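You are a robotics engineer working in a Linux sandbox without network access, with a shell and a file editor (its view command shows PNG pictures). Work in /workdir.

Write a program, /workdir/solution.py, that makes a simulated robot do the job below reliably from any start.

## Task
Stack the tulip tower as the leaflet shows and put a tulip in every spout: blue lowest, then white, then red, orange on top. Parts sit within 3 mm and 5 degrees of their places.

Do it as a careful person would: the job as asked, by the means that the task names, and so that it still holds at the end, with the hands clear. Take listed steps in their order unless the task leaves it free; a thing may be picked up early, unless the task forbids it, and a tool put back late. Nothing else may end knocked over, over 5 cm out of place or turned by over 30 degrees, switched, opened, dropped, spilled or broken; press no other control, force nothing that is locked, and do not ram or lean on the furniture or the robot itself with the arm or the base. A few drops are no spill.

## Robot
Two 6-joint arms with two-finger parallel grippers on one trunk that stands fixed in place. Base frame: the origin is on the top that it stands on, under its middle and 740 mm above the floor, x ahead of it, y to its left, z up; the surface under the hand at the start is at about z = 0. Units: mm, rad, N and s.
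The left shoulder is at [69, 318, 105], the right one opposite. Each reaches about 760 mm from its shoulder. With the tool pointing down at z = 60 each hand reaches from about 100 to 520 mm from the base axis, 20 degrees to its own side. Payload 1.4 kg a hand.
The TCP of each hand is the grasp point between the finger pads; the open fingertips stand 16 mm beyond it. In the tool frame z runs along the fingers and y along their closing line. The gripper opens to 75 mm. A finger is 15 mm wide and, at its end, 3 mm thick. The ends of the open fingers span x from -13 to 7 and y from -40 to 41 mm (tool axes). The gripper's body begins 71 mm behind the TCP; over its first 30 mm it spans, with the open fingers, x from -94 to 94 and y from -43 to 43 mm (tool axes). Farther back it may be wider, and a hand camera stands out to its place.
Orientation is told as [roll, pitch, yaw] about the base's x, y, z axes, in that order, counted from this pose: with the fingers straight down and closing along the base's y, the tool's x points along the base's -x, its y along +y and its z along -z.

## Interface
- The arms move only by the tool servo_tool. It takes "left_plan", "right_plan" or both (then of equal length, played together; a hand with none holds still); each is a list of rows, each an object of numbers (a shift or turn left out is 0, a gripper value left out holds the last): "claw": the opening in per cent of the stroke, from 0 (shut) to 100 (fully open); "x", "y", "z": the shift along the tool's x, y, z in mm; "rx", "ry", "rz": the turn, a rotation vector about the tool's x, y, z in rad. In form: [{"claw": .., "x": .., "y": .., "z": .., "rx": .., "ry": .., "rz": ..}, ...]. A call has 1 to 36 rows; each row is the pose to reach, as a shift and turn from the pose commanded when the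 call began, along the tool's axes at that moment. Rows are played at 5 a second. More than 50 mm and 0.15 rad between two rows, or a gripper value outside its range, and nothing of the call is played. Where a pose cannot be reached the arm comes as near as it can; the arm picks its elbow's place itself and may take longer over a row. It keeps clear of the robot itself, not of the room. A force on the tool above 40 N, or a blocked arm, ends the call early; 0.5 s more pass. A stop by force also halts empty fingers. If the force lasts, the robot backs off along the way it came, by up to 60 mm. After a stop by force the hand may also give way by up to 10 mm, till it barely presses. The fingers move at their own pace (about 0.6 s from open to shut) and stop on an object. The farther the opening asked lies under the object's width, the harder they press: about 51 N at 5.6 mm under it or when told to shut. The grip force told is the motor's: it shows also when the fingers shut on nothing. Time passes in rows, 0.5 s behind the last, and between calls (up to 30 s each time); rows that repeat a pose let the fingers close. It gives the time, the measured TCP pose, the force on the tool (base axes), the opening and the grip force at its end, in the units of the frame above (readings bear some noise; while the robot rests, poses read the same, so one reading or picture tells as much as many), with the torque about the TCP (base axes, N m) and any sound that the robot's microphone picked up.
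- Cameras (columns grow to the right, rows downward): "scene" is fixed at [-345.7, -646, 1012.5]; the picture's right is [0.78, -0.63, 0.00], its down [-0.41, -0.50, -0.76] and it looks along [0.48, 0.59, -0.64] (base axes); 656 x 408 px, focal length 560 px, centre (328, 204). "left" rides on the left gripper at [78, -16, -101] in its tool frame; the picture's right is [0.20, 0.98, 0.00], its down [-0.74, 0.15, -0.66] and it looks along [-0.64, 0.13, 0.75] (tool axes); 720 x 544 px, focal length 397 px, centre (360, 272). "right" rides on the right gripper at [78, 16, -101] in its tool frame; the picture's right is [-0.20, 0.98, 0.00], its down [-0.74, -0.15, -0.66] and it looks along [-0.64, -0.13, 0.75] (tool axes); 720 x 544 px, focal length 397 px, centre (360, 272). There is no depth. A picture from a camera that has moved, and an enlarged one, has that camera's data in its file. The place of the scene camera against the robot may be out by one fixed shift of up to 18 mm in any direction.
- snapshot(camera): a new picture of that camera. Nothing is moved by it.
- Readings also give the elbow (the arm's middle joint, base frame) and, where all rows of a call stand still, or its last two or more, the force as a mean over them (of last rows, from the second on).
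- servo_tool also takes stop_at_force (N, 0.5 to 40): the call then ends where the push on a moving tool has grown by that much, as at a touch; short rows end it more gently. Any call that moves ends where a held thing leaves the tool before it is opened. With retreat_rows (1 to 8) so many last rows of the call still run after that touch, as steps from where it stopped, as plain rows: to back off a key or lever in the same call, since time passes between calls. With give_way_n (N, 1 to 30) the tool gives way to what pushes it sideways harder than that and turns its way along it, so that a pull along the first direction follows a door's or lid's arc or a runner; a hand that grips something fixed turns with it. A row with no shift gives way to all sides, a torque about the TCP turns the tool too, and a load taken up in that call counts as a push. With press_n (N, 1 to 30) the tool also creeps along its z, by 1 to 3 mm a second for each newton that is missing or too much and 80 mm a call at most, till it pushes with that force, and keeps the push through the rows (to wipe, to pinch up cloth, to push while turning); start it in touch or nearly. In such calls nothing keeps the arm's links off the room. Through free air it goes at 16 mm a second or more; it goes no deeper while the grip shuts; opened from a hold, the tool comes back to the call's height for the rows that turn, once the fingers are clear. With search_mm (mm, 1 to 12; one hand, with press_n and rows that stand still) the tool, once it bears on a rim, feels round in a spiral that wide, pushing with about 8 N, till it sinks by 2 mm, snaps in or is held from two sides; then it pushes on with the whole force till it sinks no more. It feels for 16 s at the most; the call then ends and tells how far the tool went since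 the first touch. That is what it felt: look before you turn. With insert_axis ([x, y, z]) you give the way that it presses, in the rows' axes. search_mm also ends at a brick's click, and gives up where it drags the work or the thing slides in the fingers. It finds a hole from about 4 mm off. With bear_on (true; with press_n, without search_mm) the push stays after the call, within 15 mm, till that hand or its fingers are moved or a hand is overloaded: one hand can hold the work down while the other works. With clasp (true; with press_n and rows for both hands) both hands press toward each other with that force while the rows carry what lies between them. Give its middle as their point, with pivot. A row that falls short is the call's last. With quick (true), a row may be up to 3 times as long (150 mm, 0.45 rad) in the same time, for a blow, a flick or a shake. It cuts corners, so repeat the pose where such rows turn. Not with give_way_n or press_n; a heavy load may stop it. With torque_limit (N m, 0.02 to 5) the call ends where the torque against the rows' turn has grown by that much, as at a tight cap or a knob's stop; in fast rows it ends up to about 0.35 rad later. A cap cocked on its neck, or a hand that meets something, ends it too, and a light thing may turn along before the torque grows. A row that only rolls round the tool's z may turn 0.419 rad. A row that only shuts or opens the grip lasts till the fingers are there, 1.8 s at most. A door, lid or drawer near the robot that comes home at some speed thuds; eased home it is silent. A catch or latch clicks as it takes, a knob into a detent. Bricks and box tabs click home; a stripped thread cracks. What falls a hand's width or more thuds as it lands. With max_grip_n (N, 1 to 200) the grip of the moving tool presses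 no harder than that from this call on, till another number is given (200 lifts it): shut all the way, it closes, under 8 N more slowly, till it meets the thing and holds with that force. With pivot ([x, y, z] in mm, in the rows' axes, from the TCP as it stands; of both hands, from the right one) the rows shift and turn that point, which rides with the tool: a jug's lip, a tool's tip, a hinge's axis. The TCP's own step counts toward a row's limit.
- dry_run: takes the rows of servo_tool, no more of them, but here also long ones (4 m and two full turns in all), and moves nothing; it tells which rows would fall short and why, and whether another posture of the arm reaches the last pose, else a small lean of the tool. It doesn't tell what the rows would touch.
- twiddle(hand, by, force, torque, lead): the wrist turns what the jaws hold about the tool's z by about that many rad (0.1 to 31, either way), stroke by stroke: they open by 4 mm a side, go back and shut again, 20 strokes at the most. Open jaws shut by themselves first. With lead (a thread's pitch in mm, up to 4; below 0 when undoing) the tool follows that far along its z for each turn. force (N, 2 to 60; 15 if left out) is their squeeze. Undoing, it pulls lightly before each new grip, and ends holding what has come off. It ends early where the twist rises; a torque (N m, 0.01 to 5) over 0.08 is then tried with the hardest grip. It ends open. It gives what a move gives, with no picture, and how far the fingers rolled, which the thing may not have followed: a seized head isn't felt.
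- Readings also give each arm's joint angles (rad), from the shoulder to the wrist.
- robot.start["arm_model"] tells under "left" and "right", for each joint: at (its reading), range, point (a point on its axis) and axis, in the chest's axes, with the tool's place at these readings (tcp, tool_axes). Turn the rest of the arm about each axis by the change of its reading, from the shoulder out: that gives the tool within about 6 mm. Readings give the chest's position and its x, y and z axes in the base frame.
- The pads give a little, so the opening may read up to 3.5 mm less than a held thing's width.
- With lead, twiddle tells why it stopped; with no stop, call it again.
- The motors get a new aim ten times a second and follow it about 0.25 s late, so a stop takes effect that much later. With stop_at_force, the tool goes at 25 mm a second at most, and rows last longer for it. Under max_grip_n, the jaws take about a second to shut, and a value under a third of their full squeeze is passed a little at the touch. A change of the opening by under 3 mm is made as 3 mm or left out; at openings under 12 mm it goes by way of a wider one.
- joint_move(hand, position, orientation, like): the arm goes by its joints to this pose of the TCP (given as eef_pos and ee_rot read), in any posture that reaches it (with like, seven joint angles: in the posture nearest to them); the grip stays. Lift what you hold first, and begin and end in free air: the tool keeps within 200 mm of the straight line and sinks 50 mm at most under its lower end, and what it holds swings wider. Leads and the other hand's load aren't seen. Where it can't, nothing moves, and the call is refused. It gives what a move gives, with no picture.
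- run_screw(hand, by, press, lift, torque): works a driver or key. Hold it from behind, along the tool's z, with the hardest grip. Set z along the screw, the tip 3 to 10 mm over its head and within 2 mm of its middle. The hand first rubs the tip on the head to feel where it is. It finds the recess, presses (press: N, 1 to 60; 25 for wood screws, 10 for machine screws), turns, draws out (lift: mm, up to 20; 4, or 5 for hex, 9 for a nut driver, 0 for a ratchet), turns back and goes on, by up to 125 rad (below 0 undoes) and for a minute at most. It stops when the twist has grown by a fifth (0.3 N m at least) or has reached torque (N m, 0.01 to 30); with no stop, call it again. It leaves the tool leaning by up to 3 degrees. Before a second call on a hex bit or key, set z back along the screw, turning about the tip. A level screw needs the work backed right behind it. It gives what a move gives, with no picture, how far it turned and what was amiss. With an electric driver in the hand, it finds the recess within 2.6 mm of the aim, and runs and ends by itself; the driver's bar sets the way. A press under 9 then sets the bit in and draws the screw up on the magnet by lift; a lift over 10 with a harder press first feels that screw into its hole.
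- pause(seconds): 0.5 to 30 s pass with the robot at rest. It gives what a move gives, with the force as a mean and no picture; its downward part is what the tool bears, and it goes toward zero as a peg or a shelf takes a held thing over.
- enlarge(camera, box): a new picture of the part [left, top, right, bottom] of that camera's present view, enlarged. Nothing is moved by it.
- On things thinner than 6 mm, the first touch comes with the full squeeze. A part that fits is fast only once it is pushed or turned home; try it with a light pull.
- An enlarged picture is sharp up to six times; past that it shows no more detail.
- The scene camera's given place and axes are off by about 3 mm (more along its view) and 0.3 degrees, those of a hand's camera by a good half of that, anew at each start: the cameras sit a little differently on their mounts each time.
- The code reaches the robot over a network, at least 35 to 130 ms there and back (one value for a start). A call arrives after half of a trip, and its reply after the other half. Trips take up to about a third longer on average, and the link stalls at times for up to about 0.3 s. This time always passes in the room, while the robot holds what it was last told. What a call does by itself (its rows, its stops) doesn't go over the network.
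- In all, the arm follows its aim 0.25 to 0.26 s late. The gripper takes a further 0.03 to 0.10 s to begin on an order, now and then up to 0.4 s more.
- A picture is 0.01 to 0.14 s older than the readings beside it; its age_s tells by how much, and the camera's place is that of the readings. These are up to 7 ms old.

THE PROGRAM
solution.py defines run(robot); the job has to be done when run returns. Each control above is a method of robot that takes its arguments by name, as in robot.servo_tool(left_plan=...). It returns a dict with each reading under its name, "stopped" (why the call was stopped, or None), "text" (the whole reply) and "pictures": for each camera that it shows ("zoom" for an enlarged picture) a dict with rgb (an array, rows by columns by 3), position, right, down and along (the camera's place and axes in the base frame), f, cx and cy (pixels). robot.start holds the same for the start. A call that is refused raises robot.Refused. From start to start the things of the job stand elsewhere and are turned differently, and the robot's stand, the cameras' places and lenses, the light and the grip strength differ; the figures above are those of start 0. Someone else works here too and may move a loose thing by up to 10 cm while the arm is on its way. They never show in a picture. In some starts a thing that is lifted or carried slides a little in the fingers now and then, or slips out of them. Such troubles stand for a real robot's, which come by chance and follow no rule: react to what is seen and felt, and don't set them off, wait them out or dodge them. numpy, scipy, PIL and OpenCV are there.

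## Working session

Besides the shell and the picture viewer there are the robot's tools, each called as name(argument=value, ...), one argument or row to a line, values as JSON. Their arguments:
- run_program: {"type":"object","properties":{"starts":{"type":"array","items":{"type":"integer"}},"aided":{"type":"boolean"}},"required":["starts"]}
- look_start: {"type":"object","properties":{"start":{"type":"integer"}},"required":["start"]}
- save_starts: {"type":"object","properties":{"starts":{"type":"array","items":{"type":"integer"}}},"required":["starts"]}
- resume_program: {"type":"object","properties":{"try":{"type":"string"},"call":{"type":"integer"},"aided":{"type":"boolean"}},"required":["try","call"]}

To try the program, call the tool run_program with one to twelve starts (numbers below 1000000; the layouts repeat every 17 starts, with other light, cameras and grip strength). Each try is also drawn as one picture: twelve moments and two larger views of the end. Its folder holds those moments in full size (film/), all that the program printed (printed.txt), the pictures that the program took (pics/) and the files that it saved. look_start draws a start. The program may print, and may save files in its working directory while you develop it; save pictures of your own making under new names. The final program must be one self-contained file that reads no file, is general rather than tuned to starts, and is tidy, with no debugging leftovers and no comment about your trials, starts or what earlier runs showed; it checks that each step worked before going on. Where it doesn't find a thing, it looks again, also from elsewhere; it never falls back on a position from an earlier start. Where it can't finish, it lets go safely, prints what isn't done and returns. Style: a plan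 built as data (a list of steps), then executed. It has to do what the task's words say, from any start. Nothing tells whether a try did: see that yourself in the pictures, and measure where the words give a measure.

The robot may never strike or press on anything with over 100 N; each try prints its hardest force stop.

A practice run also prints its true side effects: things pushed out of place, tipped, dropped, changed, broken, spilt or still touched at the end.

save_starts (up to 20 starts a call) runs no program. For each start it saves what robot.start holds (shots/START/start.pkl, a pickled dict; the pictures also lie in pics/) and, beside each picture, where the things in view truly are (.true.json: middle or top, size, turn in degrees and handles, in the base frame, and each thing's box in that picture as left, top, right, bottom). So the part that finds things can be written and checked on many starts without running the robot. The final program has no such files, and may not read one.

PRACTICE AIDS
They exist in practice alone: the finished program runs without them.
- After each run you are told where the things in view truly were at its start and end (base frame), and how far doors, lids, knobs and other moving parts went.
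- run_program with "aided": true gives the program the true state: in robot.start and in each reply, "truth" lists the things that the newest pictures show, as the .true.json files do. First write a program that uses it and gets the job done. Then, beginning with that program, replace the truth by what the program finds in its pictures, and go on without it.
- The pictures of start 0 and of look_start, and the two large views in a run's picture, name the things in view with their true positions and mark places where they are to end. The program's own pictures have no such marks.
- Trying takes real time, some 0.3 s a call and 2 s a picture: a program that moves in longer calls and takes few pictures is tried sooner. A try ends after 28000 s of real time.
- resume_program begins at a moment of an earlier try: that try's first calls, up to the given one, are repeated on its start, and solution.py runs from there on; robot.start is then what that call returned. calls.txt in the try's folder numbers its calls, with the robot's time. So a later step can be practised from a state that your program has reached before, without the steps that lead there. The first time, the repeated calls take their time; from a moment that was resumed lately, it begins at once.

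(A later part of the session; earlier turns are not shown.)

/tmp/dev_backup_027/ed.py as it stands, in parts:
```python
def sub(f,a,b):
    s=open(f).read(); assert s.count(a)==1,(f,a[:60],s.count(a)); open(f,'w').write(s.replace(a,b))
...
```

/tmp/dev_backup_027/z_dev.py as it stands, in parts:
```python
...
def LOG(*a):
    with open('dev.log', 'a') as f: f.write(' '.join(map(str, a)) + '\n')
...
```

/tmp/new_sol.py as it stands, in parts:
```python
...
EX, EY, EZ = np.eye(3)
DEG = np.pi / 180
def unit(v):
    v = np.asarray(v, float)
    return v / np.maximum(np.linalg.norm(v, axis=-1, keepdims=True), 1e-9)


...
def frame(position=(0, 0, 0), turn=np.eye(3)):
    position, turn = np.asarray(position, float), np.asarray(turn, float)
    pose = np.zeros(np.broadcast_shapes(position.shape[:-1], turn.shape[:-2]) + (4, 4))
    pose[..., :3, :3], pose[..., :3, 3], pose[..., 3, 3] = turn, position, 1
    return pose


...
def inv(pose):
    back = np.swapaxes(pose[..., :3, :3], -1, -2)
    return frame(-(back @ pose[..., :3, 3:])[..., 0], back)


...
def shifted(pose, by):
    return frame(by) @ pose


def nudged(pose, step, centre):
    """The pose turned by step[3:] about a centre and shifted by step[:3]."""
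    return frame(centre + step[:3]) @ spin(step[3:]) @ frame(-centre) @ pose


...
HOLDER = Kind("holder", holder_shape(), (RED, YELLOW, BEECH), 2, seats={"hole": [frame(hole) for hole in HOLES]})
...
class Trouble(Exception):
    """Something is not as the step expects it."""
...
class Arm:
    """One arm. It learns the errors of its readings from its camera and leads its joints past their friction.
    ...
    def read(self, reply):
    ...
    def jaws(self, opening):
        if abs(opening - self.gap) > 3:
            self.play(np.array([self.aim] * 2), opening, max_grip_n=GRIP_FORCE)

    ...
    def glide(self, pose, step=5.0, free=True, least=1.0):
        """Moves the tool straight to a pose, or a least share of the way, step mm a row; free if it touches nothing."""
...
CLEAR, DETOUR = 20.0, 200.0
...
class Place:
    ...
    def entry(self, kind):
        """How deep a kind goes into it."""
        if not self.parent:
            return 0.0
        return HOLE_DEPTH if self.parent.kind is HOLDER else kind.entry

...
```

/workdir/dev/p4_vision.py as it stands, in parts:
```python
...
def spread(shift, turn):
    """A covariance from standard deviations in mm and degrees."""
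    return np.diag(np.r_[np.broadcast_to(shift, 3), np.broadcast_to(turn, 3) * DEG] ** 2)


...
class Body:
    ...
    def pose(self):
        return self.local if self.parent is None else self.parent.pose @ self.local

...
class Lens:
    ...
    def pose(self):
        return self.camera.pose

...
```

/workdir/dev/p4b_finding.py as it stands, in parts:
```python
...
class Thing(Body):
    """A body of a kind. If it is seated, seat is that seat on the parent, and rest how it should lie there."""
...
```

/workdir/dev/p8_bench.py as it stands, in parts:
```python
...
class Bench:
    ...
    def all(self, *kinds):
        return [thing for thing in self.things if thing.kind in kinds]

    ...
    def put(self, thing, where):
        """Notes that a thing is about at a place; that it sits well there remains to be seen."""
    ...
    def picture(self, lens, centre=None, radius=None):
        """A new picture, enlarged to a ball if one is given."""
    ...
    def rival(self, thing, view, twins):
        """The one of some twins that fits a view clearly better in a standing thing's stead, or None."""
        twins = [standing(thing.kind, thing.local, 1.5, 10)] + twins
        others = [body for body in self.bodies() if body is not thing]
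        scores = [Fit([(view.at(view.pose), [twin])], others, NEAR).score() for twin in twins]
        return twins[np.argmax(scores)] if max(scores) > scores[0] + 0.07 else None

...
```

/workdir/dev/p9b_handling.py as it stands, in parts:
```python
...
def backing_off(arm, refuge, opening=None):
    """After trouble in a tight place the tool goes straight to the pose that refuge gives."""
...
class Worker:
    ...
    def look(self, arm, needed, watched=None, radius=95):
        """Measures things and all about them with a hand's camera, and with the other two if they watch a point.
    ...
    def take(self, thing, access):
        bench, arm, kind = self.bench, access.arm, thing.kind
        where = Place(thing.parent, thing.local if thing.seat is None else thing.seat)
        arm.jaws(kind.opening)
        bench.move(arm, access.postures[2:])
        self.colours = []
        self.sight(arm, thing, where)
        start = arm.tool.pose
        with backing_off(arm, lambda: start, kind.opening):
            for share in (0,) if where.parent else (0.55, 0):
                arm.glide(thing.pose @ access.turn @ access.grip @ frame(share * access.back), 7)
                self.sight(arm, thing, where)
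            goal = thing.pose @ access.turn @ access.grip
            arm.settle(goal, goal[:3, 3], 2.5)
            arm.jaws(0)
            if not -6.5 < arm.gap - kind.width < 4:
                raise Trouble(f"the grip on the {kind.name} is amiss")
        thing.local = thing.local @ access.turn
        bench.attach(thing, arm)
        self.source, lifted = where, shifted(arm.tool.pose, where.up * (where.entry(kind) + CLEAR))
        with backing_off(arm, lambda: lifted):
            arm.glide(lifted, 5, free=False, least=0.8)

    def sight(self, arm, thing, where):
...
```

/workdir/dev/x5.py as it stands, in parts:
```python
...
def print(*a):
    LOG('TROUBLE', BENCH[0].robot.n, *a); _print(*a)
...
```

View /workdir/runs/038_start314/film.png

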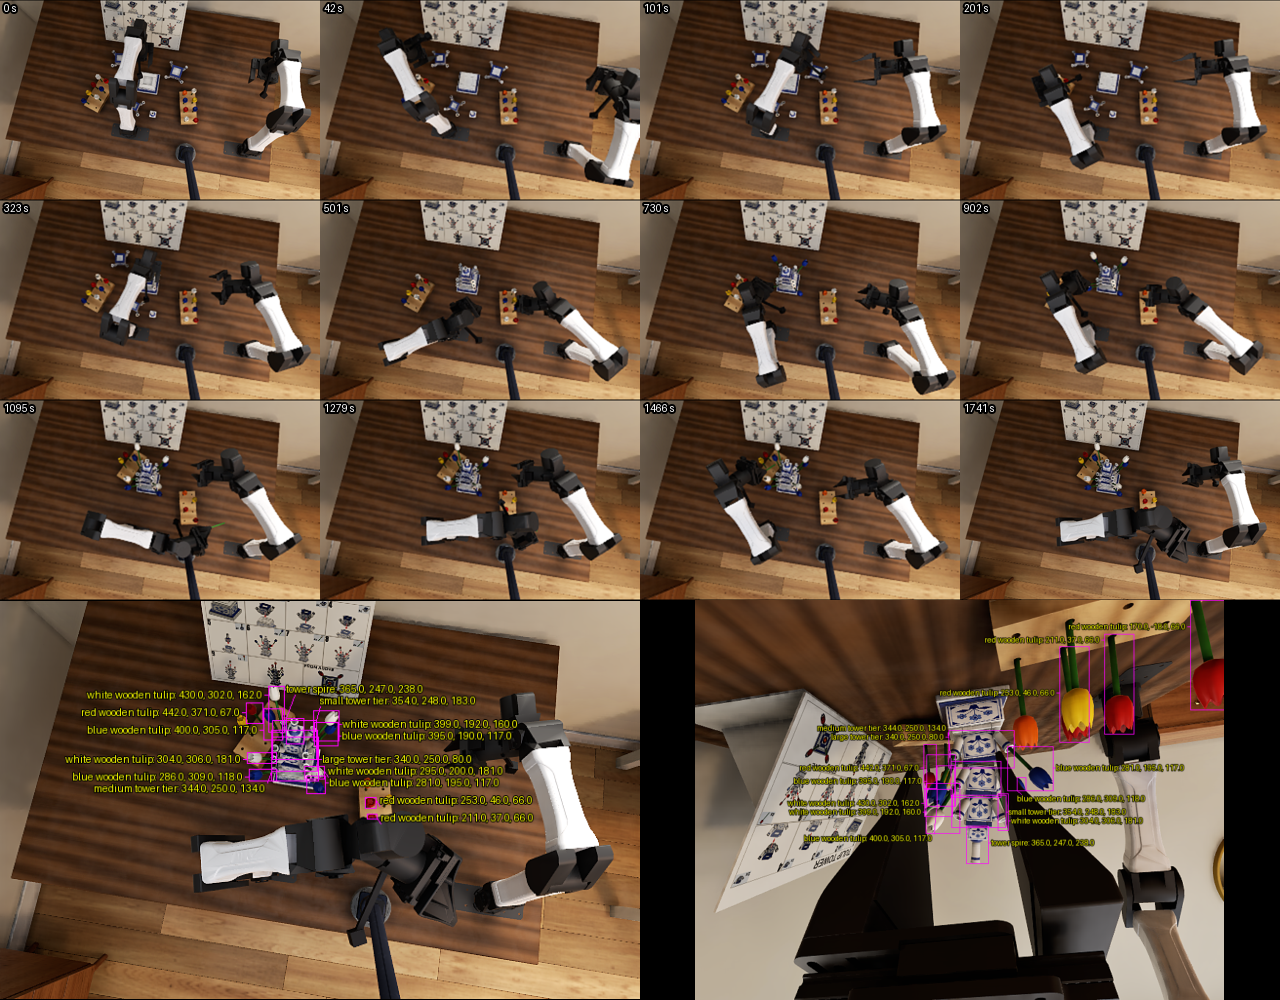

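View /workdir/runs/038_start313/film.png

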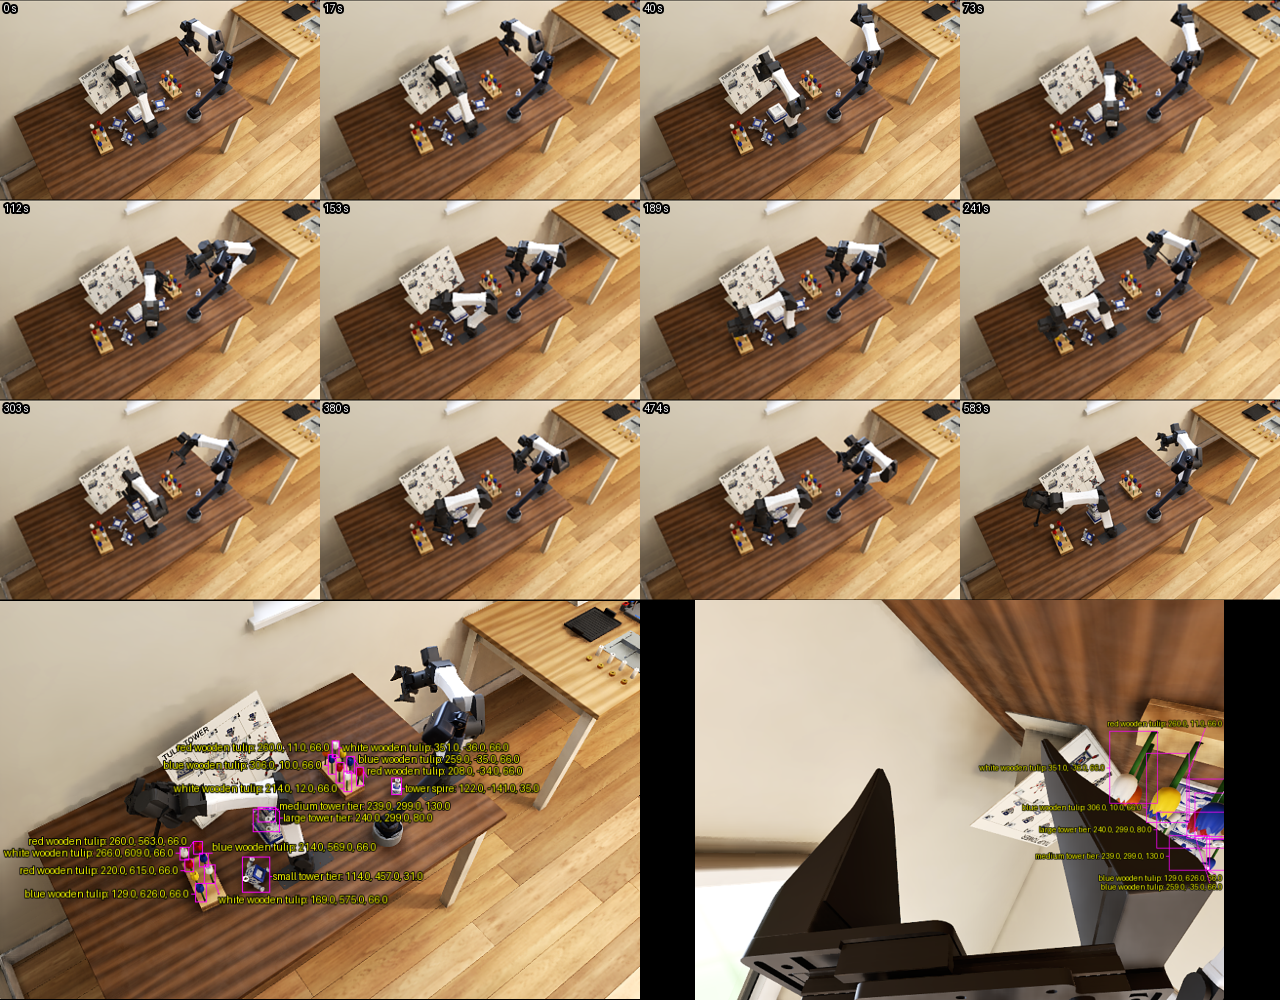

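```bash
cd /workdir/runs/038_start314; awk '$2>=895 && $2<=1100' calls.txt | awk '{printf "%s:%s:%s  ",$1,$2,substr($4,1,5)}'; echo; ls pics/*.png | wc -l; python - <<'E'
import re,glob,json
calls=[l.split() for l in open('calls.txt') if l[0].isdigit()]
pc=[c for c in calls if c[3] in('snapshot','enlarge')]
pics=sorted(glob.glob('pics/*.png'))
print(len(pc),len(pics),pics[:6],pics[-3:])
print(open(pics[100][:-4]+'.json').read()[:500])
E
cat /workdir/dev/p9_grasps.py | sed -n 1,120p
```

```text
461:896.4:servo  462:896.5:snaps  463:896.6:enlar  464:896.7:enlar  465:902.0:servo  466:904.8:servo  467:904.9:snaps  468:905.0:enlar  469:905.1:enlar  470:908.7:servo  471:911.5:servo  472:911.7:snaps  473:911.8:enlar  474:911.9:enlar  475:916.0:dry_r  476:921.4:servo  477:921.6:dry_r  478:927.2:servo  479:927.3:snaps  480:930.5:servo  481:930.6:snaps  482:932.6:servo  483:934.2:servo  484:935.6:servo  485:938.8:servo  486:939.0:dry_r  487:943.3:servo  488:944.3:snaps  489:944.4:enlar  490:944.5:enlar  491:949.7:servo  492:949.8:snaps  493:950.0:enlar  494:950.1:enlar  495:954.3:servo  496:955.9:servo  497:957.5:servo  498:959.1:servo  499:960.7:servo  500:962.3:servo  501:962.6:snaps  502:962.7:enlar  503:962.8:enlar  504:967.5:servo  505:969.1:servo  506:971.7:servo  507:974.5:servo  508:974.6:snaps  509:974.7:enlar  510:974.8:enlar  511:981.1:servo  512:983.9:servo  513:984.0:snaps  514:984.1:enlar  515:984.3:enlar  516:993.1:dry_r  517:997.1:servo  518:997.3:dry_r  519:1004.2:servo  520:1004.4:snaps  521:1007.5:servo  522:1007.6:snaps  523:1009.4:servo  524:1012.6:servo  525:1012.7:dry_r  526:1018.8:servo  527:1019.3:snaps  528:1019.4:enlar  529:1019.5:enlar  530:1026.3:snaps  531:1026.5:enlar  532:1026.6:enlar  533:1033.2:dry_r  534:1036.6:servo  535:1036.9:snaps  536:1037.0:enlar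  537:1040.2:enlar  538:1043.5:enlar  539:1047.0:dry_r  540:1052.7:servo  541:1052.8:snaps  542:1059.7:dry_r  543:1067.5:servo  544:1073.9:servo  545:1074.8:snaps  546:1074.9:enlar  547:1075.1:enlar  548:1084.0:snaps  549:1084.1:enlar  550:1084.2:enlar  551:1090.1:dry_r  552:1095.3:servo  553:1095.6:snaps  554:1095.7:enlar  555:1098.6:enlar  
382
379 382 ['pics/000_left.png', 'pics/000_right.png', 'pics/000_scene.png', 'pics/001_scene.png', 'pics/002_zoom.png', 'pics/003_zoom.png'] ['pics/839_left.png', 'pics/840_zoom.png', 'pics/841_zoom.png']
{"position": [325.5, -261.7, 205.7], "right": [-0.9854, 0.1534, -0.0734], "down": [-0.1063, -0.2185, 0.97], "along": [0.1326, 0.9637, 0.2316], "f": 1449.6, "cx": 177.4, "cy": 525.7, "age_s": 0.034}


# ---------------------------------------------------------------- choosing arms, grips and places

CLEAR, DETOUR = 20.0, 200.0


@dataclass
class Access:
    """How a hand takes a thing or leaves it: the thing's turn about its axis, the grip, and the way back (tool axes).

    Its postures are those at the thing, with the thing lifted clear, and with the empty hand drawn back.
    """
    arm: Arm
    cost: float
    turn: np.ndarray = None
    grip: np.ndarray = None
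    back: np.ndarray = None
    postures: np.ndarray = None


@dataclass
class Place:
    """A seat on a parent, or a pose on the table."""
    parent: Thing
    seat: np.ndarray

    @property
    def pose(self):
        return self.parent.pose @ self.seat if self.parent else self.seat

    @property
    def up(self):
        """The way out of it."""
        return self.pose[:3, 2] if self.parent else EZ

    def entry(self, kind):
        """How deep a kind goes into it."""
        if not self.parent:
            return 0.0
        return HOLE_DEPTH if self.parent.kind is HOLDER else kind.entry

    def mouth(self, kind):
        """The point to watch while a thing goes in."""
        return self.pose[:3, 3] + self.up * (self.entry(kind) + 25)

    @property
    def hover(self):
        """How far the empty hand stands back from it."""
        return 45.0 if self.parent else 80.0


def strain(space, tools, reserve):
    """The postures for tool poses, and how awkward they are; the reserve (0 to 1) is kept from stops and obstacles."""
    arm = space.arm
    angles = arm.solve(tools, 0.04 * reserve)
    costs, able = np.full(len(angles), np.inf), ~np.isnan(angles[:, 0])
    if able.any():
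        rows = angles[able]
        gaps = space.clearance(rows, 16)
        sore = 8 * sum(np.exp(-(travel(rows, posture) / 100) ** 2) for posture in arm.sore) ** 3
        costs[able] = (np.where(gaps > 3 * reserve, ((16 - gaps) / 4.5) ** 2, np.inf) + (rows[:, 4] / 0.9) ** 2
                       + (rows[:, 5] / 1.3) ** 2 + (np.maximum(0.22 - arm.leeway(rows), 0) / 0.055) ** 2 + sore)
    return angles, costs


def accesses(space, kind, where, grips, reserve):
    """For each grip, the best access to a thing at a place."""
    turns = spin(EZ * np.arange(kind.turns)[:, None] * 2 * np.pi / kind.turns)
    tools = where.pose @ turns @ np.array([grip for grip, _ in grips])[:, None]
    tried = ~np.isnan(space.arm.solve(tools, 0.04 * reserve)[:, 0]).reshape(len(grips), -1)
    tried &= np.cumsum(tried, 1) % (tried.sum(1, keepdims=True) // 25 + 1) == 0
    first, found = np.full(tried.shape, np.inf), [Access(space.arm, np.inf)] * len(grips)
    if tried.any():
        first[tried] = strain(space, tools[tried], reserve)[1]
    g, t = np.nonzero(np.isfinite(first) & (first <= np.sort(first)[:, :7].max(1, keepdims=True)))
    if len(g):
        tools = tools[g, t]
        fingers = tools[:, :3, 2]
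        up = np.broadcast_to(where.up, fingers.shape)
        rise, backs = up * (where.entry(kind) + CLEAR), [unit(up - fingers), -fingers, up]
        shifts = [rise * share for share in (0, 0.5, 1)]
        shifts += [back * where.hover * share for back in backs for share in (0.35, 0.7, 1)]
        angles, costs = strain(space, frame(np.array(shifts)) @ tools, reserve)
        angles, costs = angles.reshape(len(shifts), -1, 6), costs.reshape(-1, 3, len(g)).max(1)
        for b, k in np.ndindex(len(backs), len(g)):
            grip, cost = grips[g[k]]
            cost += max(costs[0, k], costs[1 + b, k]) + 0.4 * b
            if cost < found[g[k]].cost:
                found[g[k]] = Access(space.arm, cost, turns[t[k]], grip, where.hover * backs[b][k] @ tools[k, :3, :3],
                                     angles[[0, 2, 5 + 3 * b], k])
    return found


def cheapest(takes, gives):
    """The cost and the pair of accesses of the best move, from lists that agree in their arms and grips."""
    return min(((take.cost + give.cost, take, give) for take, give in zip(takes, gives)), key=lambda row: row[0])


class Planner:
    """Finds which arm takes which thing where, straight or by way of a place between.

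    It may plan for a later time, when some things will be at foreseen poses.
    """

    def __init__(self, bench, foreseen=()):
        self.bench, self.foreseen = bench, dict(foreseen)

    def options(self, thing, where=None, holder=None):
        """The accesses to a thing at its place or another: with all arms and grips, or as an arm now holds it."""
        kind, where = thing.kind, where or Place(thing.parent, thing.local)
        obstacles = self.bench.scenery([thing, *self.foreseen])
        obstacles += [(other.shape, pose) for other, pose in self.foreseen.items()]
        arms, grips = ([holder], [(inv(thing.local), 0)]) if holder else (self.bench.arms, kind.grips)
        return [access for arm in arms
                for access in accesses(Space(arm, obstacles, kind.opening), kind, where, grips, 0 if holder else 1)]

    def free_places(self, parent, seat):
        taken = [thing.seat for thing in self.bench.things if thing.parent is parent]
        return [Place(parent, pose) for pose in parent.kind.seats[seat] if not any(pose is other for other in taken)]
```

```bash
cd /workdir/runs/038_start314; python - <<'E'
import glob,cv2,numpy as np
calls=[l.split() for l in open('calls.txt') if l[0].isdigit()]
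pc=[c for c in calls if c[3] in('snapshot','enlarge')]
pics=sorted(glob.glob('pics/*.png'))[3:]
sel=[(c,p) for c,p in zip(pc,pics) if 472<=int(c[0])<=536]
ims=[]
for c,p in sel:
    im=cv2.imread(p);im=cv2.resize(im,(320,240));cv2.putText(im,c[0]+' '+c[1]+' '+p[5:-4],(3,14),0,0.5,(0,255,0),2);ims.append(im)
while len(ims)%6: ims.append(ims[0]*0)
cv2.imwrite('/tmp/a.png',np.vstack([np.hstack(ims[k:k+6]) for k in range(0,len(ims),6)]))
E
```

```text
(no output)
```

View /tmp/a.png

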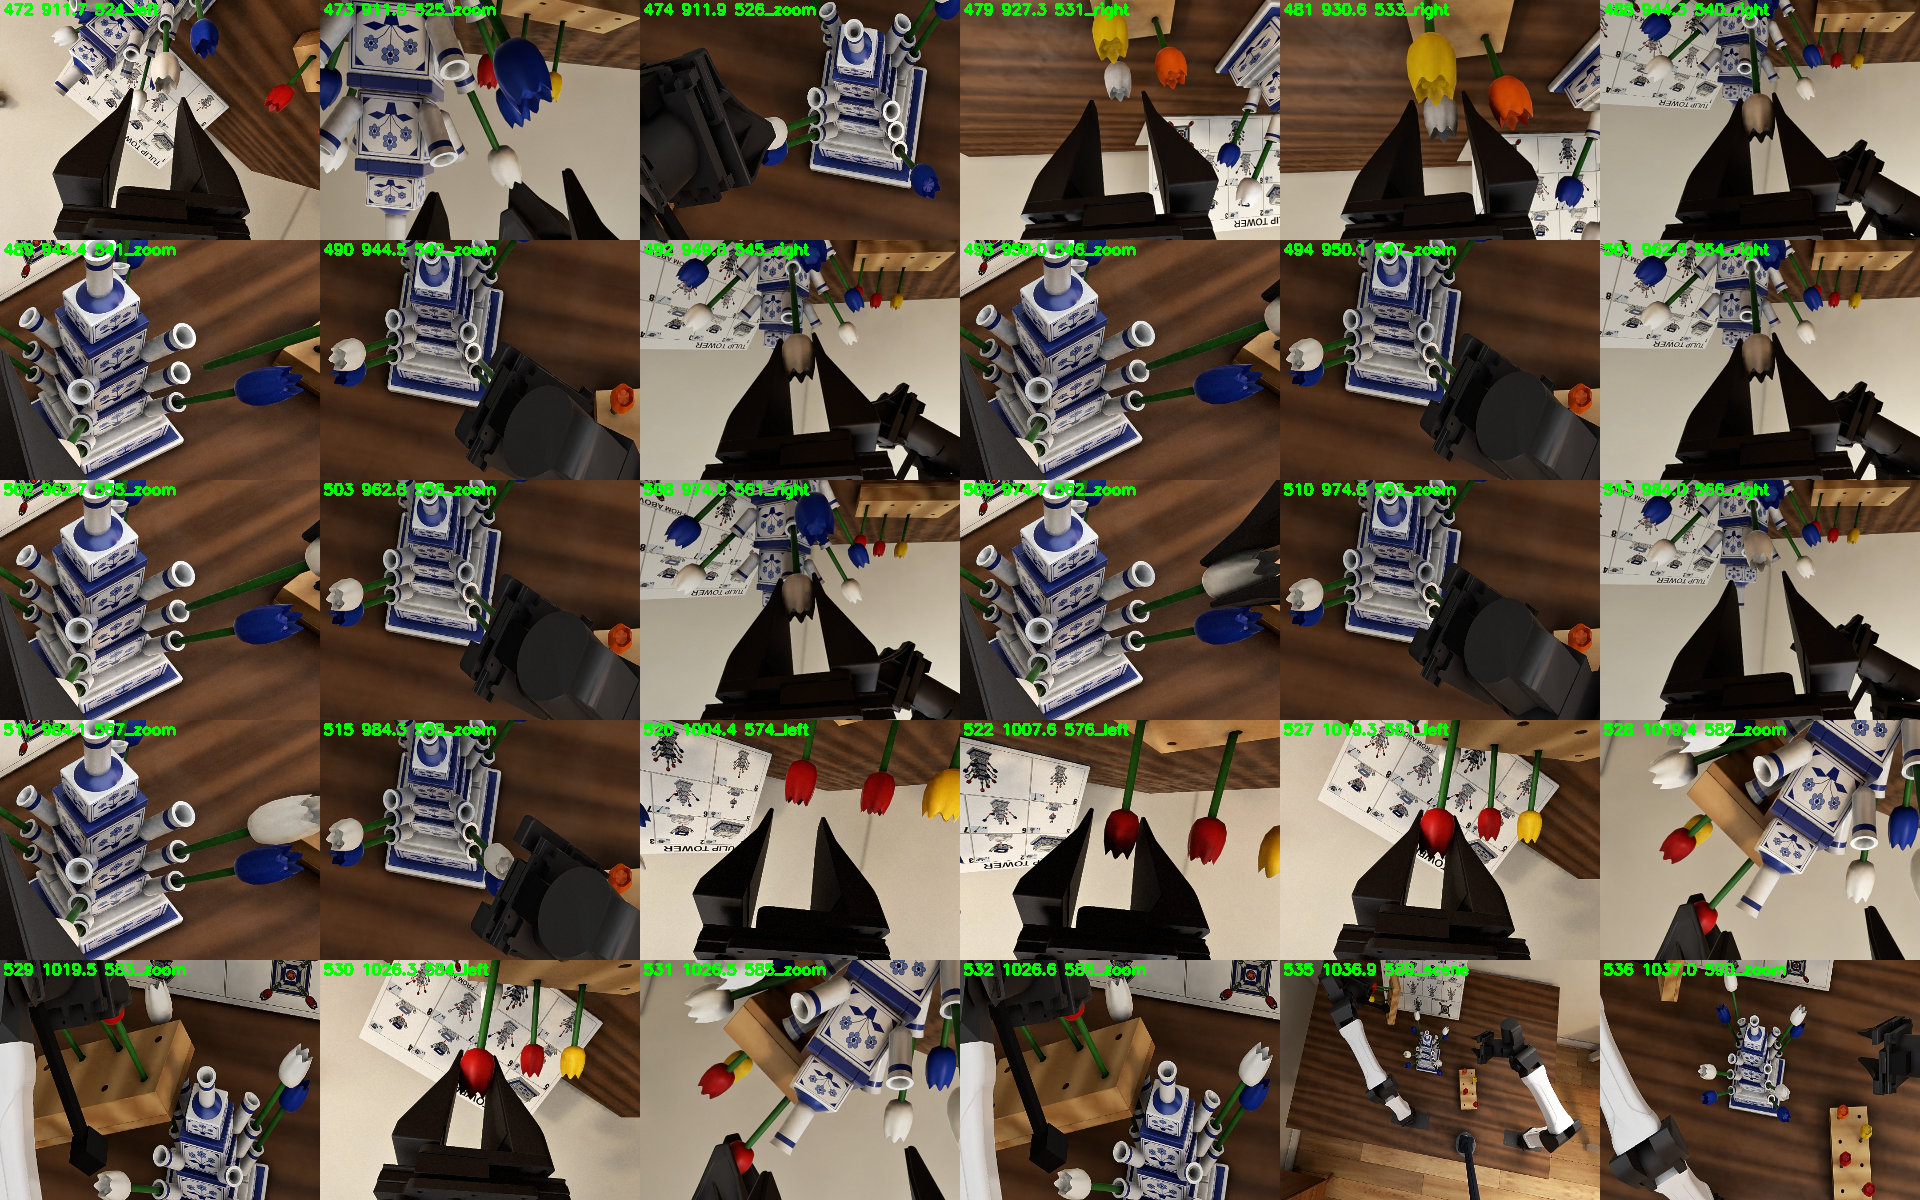

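```bash
cd /workdir/dev; cat z_dev.py | head -90; cat x5.py x6.py | head -60; sed -n 1,47p p7_paths.py; sed -n 64,106p p5_kinematics.py; sed -n 96,159p p3_parts.py; sed -n 60,83p p6_arm.py
```

```text
# ---- development hooks (never part of the final program)
import pickle, time, os
from PIL import Image
np.set_printoptions(precision=1, suppress=True, linewidth=200)
TIMES, T0 = {}, time.time()
def LOG(*a):
    with open('dev.log', 'a') as f: f.write(' '.join(map(str, a)) + '\n')
class Recorder:
    def __init__(self, robot):
        self._r, self.start, self.Refused, self.n, self.t = robot, robot.start, robot.Refused, 0, 0
        self.f = open('calls.pkl', 'wb'); pickle.dump(robot.start, self.f); self.truth = None
    def __getattr__(self, name):
        def call(**kw):
            t0 = time.time()
            try: r = getattr(self._r, name)(**kw); e = TIMES.setdefault(name + ':' + kw.get('camera', ''), [0, 0]); e[0] += 1; e[1] += time.time() - t0
            except self.Refused as e:
                pickle.dump((name, None, str(e)), self.f); LOG('REFUSED', name, e); raise
            self.n += 1; self.t = r.get('time_s', self.t)
            s = {k: v for k, v in r.items() if k != 'pictures'}
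            s['pictures'] = {c: dict(p, rgb=cv2.imencode('.png', np.asarray(p['rgb']), [cv2.IMWRITE_PNG_COMPRESSION, 1])[1]) for c, p in r.get('pictures', {}).items()}
            pickle.dump((name, kw, s), self.f); self.f.flush()
            if r.get('truth'): self.truth = r['truth']
            if r.get('stopped'): LOG('STOPPED', self.n, r['stopped'])
            return r
        return call
def _draw(view, bodies, others):
    im = np.clip(255 * (view.rgb / 255) ** .8, 0, 255).astype(np.uint8).copy()
    S = solids_of(dict.fromkeys(list(bodies) + list(others)))
    for b in bodies:
        e = Edges(view, b.shape, b.pose, S, 500)
        for p, w in zip(e.pixels, e.weights):
            cv2.circle(im, tuple(np.rint(p * 16).astype(int)), 12, (0, 255, 0) if w > .5 else (255, 0, 255), -1, cv2.LINE_AA, 4)
    return im
_fit = Bench.fit
_count = itertools.count()
DRAW = True
def _dev_fit(self, views, groups, needed=(), *o):
    k = next(_count); t = time.process_time()
    made = []
    init, improve = Fit.__init__, Fit.improve
    if getattr(init, 'spy', 0): init, improve = init.spy
    outer = Fit.__init__, Fit.improve
    def spy(f, *a, **kw):
        init(f, *a, **kw); made.append(f); tell(f)
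    def spy2(f, s, *a):
        old = f.score(); improve(f, s, *a)
        if f.score() != old: tell(f, 'AFRESH' if a else 'WIDER')
    spy.spy = init, improve
    def tell(f, tag=''):
        sc = lambda b=None, v=None: '%.2f/%d' % (f.tally(b, v)[2] / (f.tally(b, v)[0] + 8), f.tally(b, v)[0])
        txt = ' '.join(v.name[0] + ':' + sc(None, v) for v in views)
        txt += ' | ' + ' '.join(b.kind.name[:5] + ':' + sc([b]) for g in groups for b in g if b in needed or f.denies([b]))
        for a_ in self.arms:
            if a_.tool in f.slots:
                d = offset(f.before[a_.tool][0], a_.tool.local, a_.tool.anchor); txt += ' | %s %s %s' % (a_.name[0], d[:3], d[3:] / DEG) if abs(d[:3]).max() > 2 else ''
        for b in needed:
            d = offset(f.before[b][0], b.local, b.anchor); txt += ' | %s %s %s' % (b.kind.name[:5], d[:3], d[3:] / DEG) if abs(d * [1, 1, 1, 60, 60, 60]).max() > .7 else ''
        LOG('  fit', k, 'call', getattr(self.robot, 'n', 0), txt, '%.1fs' % (time.process_time() - t), tag)
        if DRAW:
            os.makedirs('fits', exist_ok=True)
            for v in views: Image.fromarray(_draw(v, [b for g in groups for b in g], self.bodies())).save('fits/%03d_%s.jpg' % (k, v.name), quality=85)
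    Fit.__init__, Fit.improve = spy, spy2
    try: r = _fit(self, views, groups, needed, *o)
    finally: Fit.__init__, Fit.improve = outer
    if r is None: LOG('  fit', k, 'REJECTED')
    return r
Bench.fit = _dev_fit
_rec = recognise
def recognise(view, kinds, spot, known, fallen):
    t = time.process_time(); s, k, p = _rec(view, kinds, spot, known, fallen)
    LOG('  recognise', view.name, spot[:2], '%.2f' % s, k and (k.name, p[:3, 3], round(np.degrees(np.arccos(min(1, p[2, 2]))))), '%.1fs' % (time.process_time() - t))
    return s, k, p
KINDS = {k.name: k for k in CHINA + list(TULIPS.values()) + [SOME_TULIP, HOLDER, LEAFLET]}
def dump_world(bench, name='world.pkl'):
    th = bench.things
    pickle.dump(dict(things=[(t.kind.name, t.pose, th.index(t.parent) if t.parent in th else None, t.seat) for t in th],
                     scene=(bench.scene.camera.local, bench.scene.f), arms=[(a.errors, a.doubt, a.motors, a.way) for a in bench.arms]), open(name, 'wb'))


_run, _survey = run, Bench.survey
BENCH = []
def _dev_survey(self):
    BENCH.append(self)
    try: _survey(self)
    finally: dump_world(self)
Bench.survey = _dev_survey
def run(robot):
    try: _run(Recorder(robot))
    finally:
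        dump_world(BENCH[0], 'end.pkl')
        LOG('END cpu %.0f real %.0f' % (time.process_time(), time.time() - T0))
_measure, _confirm, _carry, _print, _read = Worker.measure, Worker.confirm, Job.carry, print, Bench.read_holder
_mis = lambda t, w: np.round(misfit(t, w) * np.array([1, 1, 1 / DEG]), 1)
def _m(self, arm, where):
    r = _measure(self, arm, where); LOG('   misfit', _mis(arm.load, where)); return r
def _c(self, thing, where, arm=None):
    try: _confirm(self, thing, where, arm)
    finally: LOG('   after', 'arm' if arm else 'AUDIT', thing.kind.name, _mis(thing, where))
def _k(self, thing, take, give, where):
    LOG('ITEM', thing.kind.name, give.arm.name, round(np.degrees(np.arctan2(give.grip[0,2],-give.grip[2,2]))), '%.0f+%.0f' % (take.cost, give.cost), where.parent and where.parent.kind.name, 'call', self.bench.robot.n, 'cpu %.0f real %.0f' % (time.process_time(), time.time() - T0))
    _carry(self, thing, take, give, where)
def _r(self, holder, *a):
    n = self.robot.n; _read(self, holder, *a); LOG('READ', self.robot.n - n, 'calls', [t.kind.name[:3] for t in self.group(holder)[1:]])
def print(*a):
    LOG('TROUBLE', BENCH[0].robot.n, *a); _print(*a)
Worker.measure, Worker.confirm, Job.carry, Bench.read_holder = _m, _c, _k, _r
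_sq = Worker.square_up
def _s(self, arm, where):
    t = where.parent; a = skew(t) / DEG; n = self.bench.robot.n
    try: _sq(self, arm, where)
    finally: LOG('   SKEW', t.kind.name, '%.1f -> %.1f' % (a, skew(t) / DEG), 'calls', self.bench.robot.n - n, ' '.join('%.1f' % (skew(p) / DEG) for p in self.bench.all(LARGE, MEDIUM, SMALL, SPIRE)))
Worker.square_up = _s


# ---------------------------------------------------------------- clearance and paths

LEVERS = np.array([380, 400, 330, 240, 190, 110.0])
WORK_AREA = np.array([(-260, -700, 0), (740, 800, 900)])
ROOM, CRUISE, ARM_GAP = 26.0, 138.0, 25.0
GAZE = rot(EX * 17 * DEG)[:, 2]


def travel(a, b):
    """About how far the hand's parts go between two sets of angles."""
    return norm((a - b) * LEVERS)


class Space:
    """The clearance of one arm, with its fingers at an opening and perhaps a load, from obstacles and the other arm."""

    def __init__(self, arm, obstacles, opening, load=None, partner=()):
        self.arm, self.solids, self.partner = arm, Solids(obstacles), Solids(partner)
        jaw = frame(EY * opening / 2)
        carried = [(HANDS[arm.side], np.eye(4), 2), (FINGER, jaw, 0), (FINGER, MIRRORED @ jaw, 0)]
        carried += [(*load, 0)] if load else []
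        self.beads = {link: shape.beads + (0, 0, 0, 4) for link, shape in LINKS.items()}
        self.beads[1] = self.beads[1][self.beads[1][:, 2] > 180]
        self.beads[6] = np.concatenate([np.c_[place(pose, shape.beads[:, :3]), shape.beads[:, 3] + spare]
                                        for shape, pose, spare in carried])
        self.radii = np.concatenate([beads[:, 3] for beads in self.beads.values()])

    def points(self, angles, beads=None):
        frames = self.arm.frames(angles)
        return np.concatenate([rows[:, :3] @ frames[:, link, :3, :3].transpose(0, 2, 1) + frames[:, link, None, :3, 3]
                               for link, rows in (beads or self.beads).items()], 1)

    def height(self, angles):
        return (self.points(angles)[..., 2] - self.radii).min(1)

    def clearance(self, angles, most=60.0):
        points = self.points(angles)
        flat, most = points.reshape(-1, 3), np.tile(self.radii + most, len(points))
        gaps = np.minimum(self.solids.distance(flat, most), self.partner.distance(flat, most + ARM_GAP) - ARM_GAP)
        inside = np.minimum(points - WORK_AREA[0], WORK_AREA[1] - points).min(2)
        gaps = np.minimum(gaps.reshape(len(points), -1), inside)
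        upper, hand = self.points(angles, {1: LINKS[1].beads}), points[:, -len(self.beads[6]):]
        own = norm(hand[:, :, None] - upper[:, None]) - self.beads[6][:, 3:] - LINKS[1].beads[:, 3]
        return np.minimum((gaps - self.radii).min(1), own.min((1, 2)))

def finger_shape():
    """One finger, its pad at y = 0 and its back toward +y."""
    shape = Shape()
    rows = [(16, -4, 2.5), (-17, -35, 7), (-36, -53, 14.5), (-52, -80, 21), (-56, -94, 21), (-68, -94, 21)]
    for pair in zip(rows, rows[1:]):
        shape.hull([(x, y, z) for z, back, thick in pair for x in (back, 7) for y in (0, thick)], BLACK)
    heights, backs, thicks = np.array(rows[::-1]).T
    for z in (14, 7, -1, -10, -20, -32, -45, -58):
        back, radius = np.interp(z, heights, backs), np.interp(z, heights, thicks) / 2
        shape.string((back + radius, radius, z), (7 - radius, radius, z), radius, max(2.2 * radius, 8))
    return shape.done()


def hand_shape(side):
    camera = np.array([88, -17 * side, -110])
    shape = plain_shape([((-94, -40, -88), (8, 40, -66)), (camera - (13, 13, 14), camera + (13, 13, 14))],
                        [((-43, 0, -104), (-43, 0, -175), 29), ((-18, -4 * side, -122), (72, -14 * side, -114), 5)])
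    for y in (-28, -9, 9, 28):
        shape.string((-82, y, -77), (-4, y, -77), 14, 20)
    shape.string((-80, 0, -98), (-80, 0, -98), 18)
    shape.string(camera, camera, 17)
    return shape.done()


FINGER, MIRRORED = finger_shape(), np.diag([1.0, -1, 1, 1])
HANDS = {side: hand_shape(side) for side in SIDES.values()}
LINKS = {1: plain_shape(rods=[((0, 0, 70), (0, 0, 215), 36), ((0, -34, 264), (0, 34, 264), 38)]).done(),
         2: plain_shape(rods=[((10, -22, 10), (60, -22, 60), 27), ((10, 22, 10), (60, 22, 60), 27),
                              ((80, 0, 58), (225, 0, 60), 35)]).done(),
         3: plain_shape(rods=[((0, 0, 0), (45, 0, 10), 36), ((74, 0, 35), (74, 0, 72), 31)]).done()}
PEDESTAL = plain_shape([((-42, -100, -105), (36, 100, -101))])
PEDESTAL.lathe(np.eye(4), [(*row, BLACK) for row in ((-105, 42), (-42, 42), (-22, 60), (20, 60), (45, 45))],
               outlined=False)
PEDESTAL.done()
MAST = plain_shape(rods=[((0, 0, 0), (0, 0, 35), 46), ((-14, 0, 60), (-162, 0, 534), 24),
                         ((-162, 0, 534), (-162, 0, 740), 28)]).done()


def arm_shapes(side, frames, gap):
    """The arm's shapes at their poses, for one row of link frames."""
    tool = frames[6]
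    return ([(shape, frames[link]) for link, shape in LINKS.items()] + [(HANDS[side], tool)]
            + [(FINGER, tool @ frame(EY * gap / 2)), (FINGER, tool @ MIRRORED @ frame(EY * gap / 2))])
def grip_pose(tilt, x, z, short=0.0):
    """The tool's pose in a thing's frame: leaning by tilt degrees, and stopping short of the point x, 0, z."""
    return frame((x, 0, z), rot(-tilt * DEG * EY) @ TOOL_DOWN) @ frame(-short * EZ)


@dataclass(eq=False)
class Kind:
    """What a thing looks like, how it can lie, how to take it, and the seats that it offers to others.

    Grips are pairs of a tool pose and its cost; width is what they hold; entry is how deep it goes into a seat.
    """
    name: str
    shape: Shape
    telltales: tuple
    turns: int = 4
    rests: list = field(default_factory=lambda: [np.eye(4)])
    width: float = 0.0
    grips: list = ()
    entry: float = 0.0
    seats: dict = field(default_factory=dict)
    weight: float = 0.1

    @property
    def is_tulip(self):
        return self.turns > 4

    @property
    def opening(self):
        return min(self.width + (15 if self.is_tulip else 20), OPEN_GAP)


def tier_kind(name, width, foot, hollow, weight):
    shape = tier_shape(width, foot, hollow)
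    seats = {"top": [frame(50.2 * EZ)], "spout": [mouth @ frame(-SPOUT_DEPTH * EZ) for mouth in spout_frames(width)]}
    grips = [(grip_pose(*row), min(((row[0] - 25) / 22) ** 2, 9)) for row in TIER_GRIPS]
    return Kind(name, shape, (BLUE, WHITE), 4, resting_poses(shape, 31), width, grips, 7.2, seats, weight)


def tulip_kind(name, paint):
    shape = tulip_shape(paint)
    grips = [(grip_pose(tilt, 0, TULIP_MIDDLE, short), ((tilt - 15) / 35) ** 2 + abs(short) / 7)
             for short, tilts in TULIP_GRIPS.items() for tilt in tilts]
    return Kind(name, shape, (paint, GREEN), 72, resting_poses(shape, 82)[:1], 23, grips, SPOUT_DEPTH)


TOOL_DOWN = np.diag([-1.0, 1, -1])
TIER_GRIPS = [(-50, -1, 67), (-45, -4, 66), (-38, -6, 64), (-30, -6, 61), (-20, -6, 59), (-10, -4, 56), (0, -3, 53),
              (10, -3, 50), (20, -2, 47), (30, -1, 46), (40, 0, 47), (50, 0, 50), (60, 2, 53), (70, 6, 54)]
TULIP_GRIPS = {0: range(-20, 121, 10), 9: range(40, 121, 10), -15: range(30, 81, 10), -28: range(35, 71, 5),
               -40: range(45, 71, 5)}
OPEN_GAP = 75.0
SPOUT_DEPTH = 30.0
PLINTH = Kind("plinth", plinth_shape(), (BLUE, WHITE), seats={"top": [frame(51.2 * EZ)]})
LARGE = tier_kind("large tier", 58, 44, 40.8, 1.9)
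MEDIUM = tier_kind("medium tier", 50, 39.3, 33.5, 1.45)
SMALL = tier_kind("small tier", 42, 32, 27, 1.05)
SPIRE = Kind("spire", spire_shape(), (BLUE, WHITE), 4, resting_poses(spire_shape(), 24), 33.3,
             [(grip_pose(tilt, 0, 25, 7), ((tilt - 25) / 30) ** 2) for tilt in range(0, 100, 8)], 7.2,
             {"spout": [frame((70 - SPOUT_DEPTH) * EZ)]}, 0.3)
TULIPS = {paint: tulip_kind(name + " tulip", paint) for paint, name in
          ((BLUE, "blue"), (WHITE, "white"), (RED, "red"), (ORANGE, "orange"), (YELLOW, "yellow"))}
SOME_TULIP = tulip_kind("tulip", BLOSSOM)
HOLDER = Kind("holder", holder_shape(), (RED, YELLOW, BEECH), 2, seats={"hole": [frame(hole) for hole in HOLES]})
LEAFLET = Kind("leaflet", leaflet_shape(), (WHITE, WHITE), 1)
        return angles - self.bend(angles - self.errors[OFFSETS], way, self.errors)

    def frames(self, angles, errors=None):
        errors = self.errors if errors is None else errors
        frames = step_pose(errors[..., STAND])[..., None, :, :] @ link_frames(self.side, angles)
        frames[:, 6] = frames[:, 6] @ step_pose(errors[..., WRIST_FIT] + errors[..., LOCAL])
        return frames

    def solve(self, poses, margin=0.0):
        """The angles for tool poses; NaN where they are out of reach or within margin of a joint's stop."""
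        hand = step_pose(self.errors[WRIST_FIT] + self.errors[LOCAL])
        angles = link_angles(self.side, inv(step_pose(self.errors[STAND])) @ poses @ inv(hand))
        angles[~(self.leeway(angles) > margin)] = np.nan
        return angles

    def leeway(self, angles):
        """How far the nearest stop is; the arm's dead points count as stops."""
        motors = self.motors_for(angles)
        low, high = np.maximum(self.limits[0], SAFE_ANGLES[0]), np.minimum(self.limits[1], SAFE_ANGLES[1])
        pitch = np.cumsum(motors[..., 1:4], -1)
        out = (LINK_STEPS[1, 0] + UPPER_ARM * np.sin(pitch[..., 0]) + FOREARM[0] * np.cos(pitch[..., 1])
               + FOREARM[2] * np.sin(pitch[..., 1]) + WRIST * np.cos(pitch[..., 2]))
        return np.minimum(np.minimum(motors - low, high - motors).min(-1) - 0.02, (out - 40) / 200)
```

```bash
cd /workdir/dev; cat > e_drag.py <<'E'
from ed import *
f='p9b_handling.py'
sub(f,'''        self.source, lifted = where, shifted(arm.tool.pose, where.up * (where.entry(kind) + CLEAR))
        with backing_off(arm, lambda: lifted):
            arm.glide(lifted, 5, free=False, least=0.8)
''','''        self.source, gripped = where, arm.tool.pose
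        lifted = shifted(gripped, where.up * (where.entry(kind) + CLEAR))
        with backing_off(arm, lambda: lifted):
            arm.glide(lifted, 5, free=False, least=0.8)
        if where.parent in bench.all(HOLDER) and self.drags(arm, where.parent, gripped):
            arm.glide(gripped, 3, free=False, least=0.5)
            self.release(arm, where, access.back)
            raise Trouble(f"the holder comes up with the {kind.name}")

    def drags(self, arm, holder, gripped):
        """Whether a holder hangs, level or sagging, on the tulip that the hand has lifted from a pose."""
        lifted, point = arm.tool.pose @ inv(gripped) @ holder.pose, arm.tool.pose[:3, 3]
        sag = np.r_[0, 0, 0, unit(np.cross(EZ, holder.centre - point))]
        twins = [Thing(nudged(lifted, sag * tilt * DEG, point), spread(4, 4), holder.shape) for tilt in (0, 8, 16)]
        if not self.bench.rival(holder, self.bench.picture(arm.lens), twins):
            return False
        return not self.look(arm, [holder], holder.centre, 130)
''')
sub(f,'''        arm.jaws(kind.opening)
        bench.put(thing, where)
        away = arm.tool.pose @ frame(access.back)
''','''        self.release(arm, where, access.back)

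    def release(self, arm, where, back):
        """Lets the held thing go at a place, draws the hand back and checks how the thing sits."""
        thing = arm.load
        arm.jaws(thing.kind.opening)
        self.bench.put(thing, where)
        away = arm.tool.pose @ frame(back)
''')
E
PYTHONPATH=. python e_drag.py
cat > xa.py <<'E'


PATIENCE = 2
_play = Arm.play
def _p(self, aims, opening=None, **o):
    read = self.read; last = []
    def spy(reply): last.append((reply, self.aim)); read(reply); last[-1] += (self.motors,)
    self.read = spy
    try: _play(self, aims, opening, **o)
    except Trouble:
        r, aim, m = last[-2]
        LOG('SHORT', r['text'], '\n aim', np.round(aim, 3).tolist(), '\n motors', np.round(m, 3).tolist(), '\n limits', np.round(self.limits, 3).tolist()); raise
    finally: del self.read
Arm.play = _p
E
./mk.sh z_dev.py x5.py x6.py xa.py; sed -n 24,60p p4_vision.py; sed -n 243,360p p4_vision.py
```

```text
2504 /workdir/solution.py

@dataclass(eq=False)
class Body:
    """A pose on a parent. Its doubt is a covariance of steps about the pivot, in the parent's axes.

    Its play is the doubt about what may change unseen.
    """
    local: np.ndarray
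    doubt: np.ndarray = None
    shape: Shape = None
    pivot: np.ndarray = None
    parent: object = None
    play: np.ndarray = 0

    @property
    def pose(self):
        return self.local if self.parent is None else self.parent.pose @ self.local

    @property
    def anchor(self):
        return place(self.local, self.shape.middle if self.pivot is None else self.pivot)

    @property
    def centre(self):
        return place(self.pose, self.shape.middle)

    def chain(self):
        """Itself and its parents, as far as they are in doubt."""
        return ([] if self.doubt is None else [self]) + (self.parent.chain() if self.parent else [])

    def lever(self, points):
        """The shift of each point for a step of this body."""
        base = np.eye(4) if self.parent is None else self.parent.pose
        arms = place(inv(base), points) - self.anchor
        turns = np.cross(np.eye(3), arms[:, None]).transpose(0, 2, 1)
        return base[:3, :3] @ np.concatenate([np.broadcast_to(np.eye(3), turns.shape), turns], 2)


@dataclass
class Search:
    """Coarse steps that range over shares of the doubt, then fine ones within so many pixels.

    Slack is how many times its play is added to the doubt of a free-standing body.
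    """
    scopes: tuple
    blurs: tuple
    slack: float = 0.0


class Fit:
    """Moves the doubtful bodies and cameras till the shapes lie on the pictures' edges.

    Sightings are pairs of a view and bodies that are sought in it together, as far off as the doubt allows.
    Others are bodies that may hide them.
    """

    def __init__(self, sightings, others, search):
        self.sightings, self.views = sightings, list(dict.fromkeys(view for view, _ in sightings))
        sought = [body for _, bodies in sightings for body in bodies]
        free = dict.fromkeys(link for body in sought + [view.camera for view in self.views] for link in body.chain())
        self.slots = {body: slice(6 * k, 6 * k + 6) for k, body in enumerate(free)}
        self.bodies, self.rng = dict.fromkeys(sought + list(others)), np.random.default_rng(0)
        self.before, self.found = self.state(), {}
        self.run(search)

    def state(self):
        return {body: (body.local, body.doubt) for body in self.slots}

    def restore(self, state):
        for body, (local, doubt) in state.items():
            body.local, body.doubt = local, doubt

    def run(self, search):
        self.doubt = linalg.block_diag(*[doubt + search.slack * body.play * (body.parent is None)
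                                         for body, (_, doubt) in self.before.items()])
        known, self.found = np.linalg.inv(self.doubt), {}
        for scope, blur in [(scope, 0) for scope in search.scopes] + [(0, blur) for blur in search.blurs]:
            normal, solids = known.copy(), solids_of(self.bodies)
            pull = known @ np.ravel([offset(body.local, self.before[body][0], body.anchor) for body in self.slots])
            for view, bodies in self.sightings:
                for rows, gaps, weights in self.measure(view, bodies, solids, scope, blur):
                    normal += rows.T @ (rows * weights[:, None])
                    pull += rows.T @ (weights * gaps)
            doubt = np.linalg.inv(normal)
            for body, slot in self.slots.items():
                body.local, body.doubt = nudged(body.local, doubt[slot] @ pull, body.anchor), doubt[slot, slot]

    def improve(self, search, afresh=()):
        """Searches on, for some bodies afresh, and goes back to the present poses unless that is clearly better."""
        state, found, score = self.state(), self.found, self.score()
        self.restore({body: self.before[body] for body in afresh})
        self.run(search)
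        if self.score() < score + 0.015:
            self.restore(state)
            self.found = found

    def measure(self, view, bodies, solids, scope, blur):
        """Rows of the least squares problem; without blur, from a search for all the bodies at once."""
        near = [body for body in bodies
                if view.shows(view.project(body.centre), -body.shape.reach * view.scale(body.centre))]
        most = min(1200 // (len(near) + 2), 360) // (1 if blur else 2)
        groups = {body: Edges(view, body.shape, body.pose, solids, most) for body in near}
        groups = {body: edges for body, edges in groups.items() if len(edges.points)}
        self.found.update({(view, body): np.zeros(3) for body in bodies})
        shifts = self.seek(view, groups, scope) if groups and scope else {}
        for body, edges in groups.items():
            gaps, trust, score = match(view, edges, blur) if blur else (edges.normals @ shifts[body], 1.0, 1.0)
            expected = edges.weights * view.shows(edges.pixels)
            self.found[view, body] = np.array([np.sum(expected * value) for value in (1, trust, score)])
            rows = (edges.pull(view)[:, None] @ self.relative(body, view.camera, edges.points))[:, 0]
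            weights = expected * trust / (2 + (0.5 * edges.scale) ** 2 + ((blur or 8) - 1.5) ** 2)
            yield *(unswollen(values, weights * edges.sided) for values in (rows, gaps)), weights

    def seek(self, view, groups, scope):
        """The shift in the picture of each body's edges, from among those that the doubt allows."""
        steps = self.rng.multivariate_normal(0 * self.doubt[0], self.doubt, 120, check_valid="ignore")
        steps *= np.linspace(0, 1, len(steps))[:, None] ** 0.3 * scope * 1.3
        middles = {body: edges.points.mean(0)[None] for body, edges in groups.items()}
        moves = np.array([view.project(middle + steps @ self.relative(body, view.camera, middle)[0].T)
                          - view.project(middle) for body, middle in middles.items()])
        sizes = [edges.weights.sum() for edges in groups.values()]
        common, scale = np.average(moves, 0, sizes), np.average([edges.scale for edges in groups.values()], 0, sizes)
        reach = min(4 * scope * scale + 3 * common.std(0).max(), 100 * scale)
        return dict(zip(groups, best_shifts(view, groups.values(), reach, moves - common)[0]))

    def relative(self, body, other, points):
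        """The shift of points of one body against another, for steps of all that is fitted."""
        rows = np.zeros((len(points), 3, 6 * len(self.slots)))
        for owner, sign in ((body, 1), (other, -1)):
            for link in owner.chain():
                if link in self.slots:
                    rows[..., self.slots[link]] += sign * link.lever(points)
        return rows

    def tally(self, bodies=None, view=None):
        """How many edges should show, and the sums of their trust and score; of some bodies or one view if given."""
        return sum((row for (seer, body), row in self.found.items()
                    if view in (None, seer) and (bodies is None or body in bodies)), np.zeros(3))

    def score(self, bodies=None, view=None):
        count, _, score = self.tally(bodies, view)
        return score / (count + 8)

    def shows(self, bodies=None, view=None):
        """Whether bodies show plainly in a view, or in any."""
        return any(self.score(bodies, each) > PLAIN for each in ([view] if view else self.views))

    def denies(self, bodies=None, view=None):
        """Whether bodies should show and don't."""
        return self.tally(bodies, view)[0] > 45 and not self.shows(bodies, view)

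    def dissent(self, view):
        """The share of a view's edges that belong to bodies which it denies."""
        denied = [body for body in self.bodies if self.denies([body], view)]
        return self.tally(denied, view)[0] / (self.tally(view=view)[0] + 1)
```

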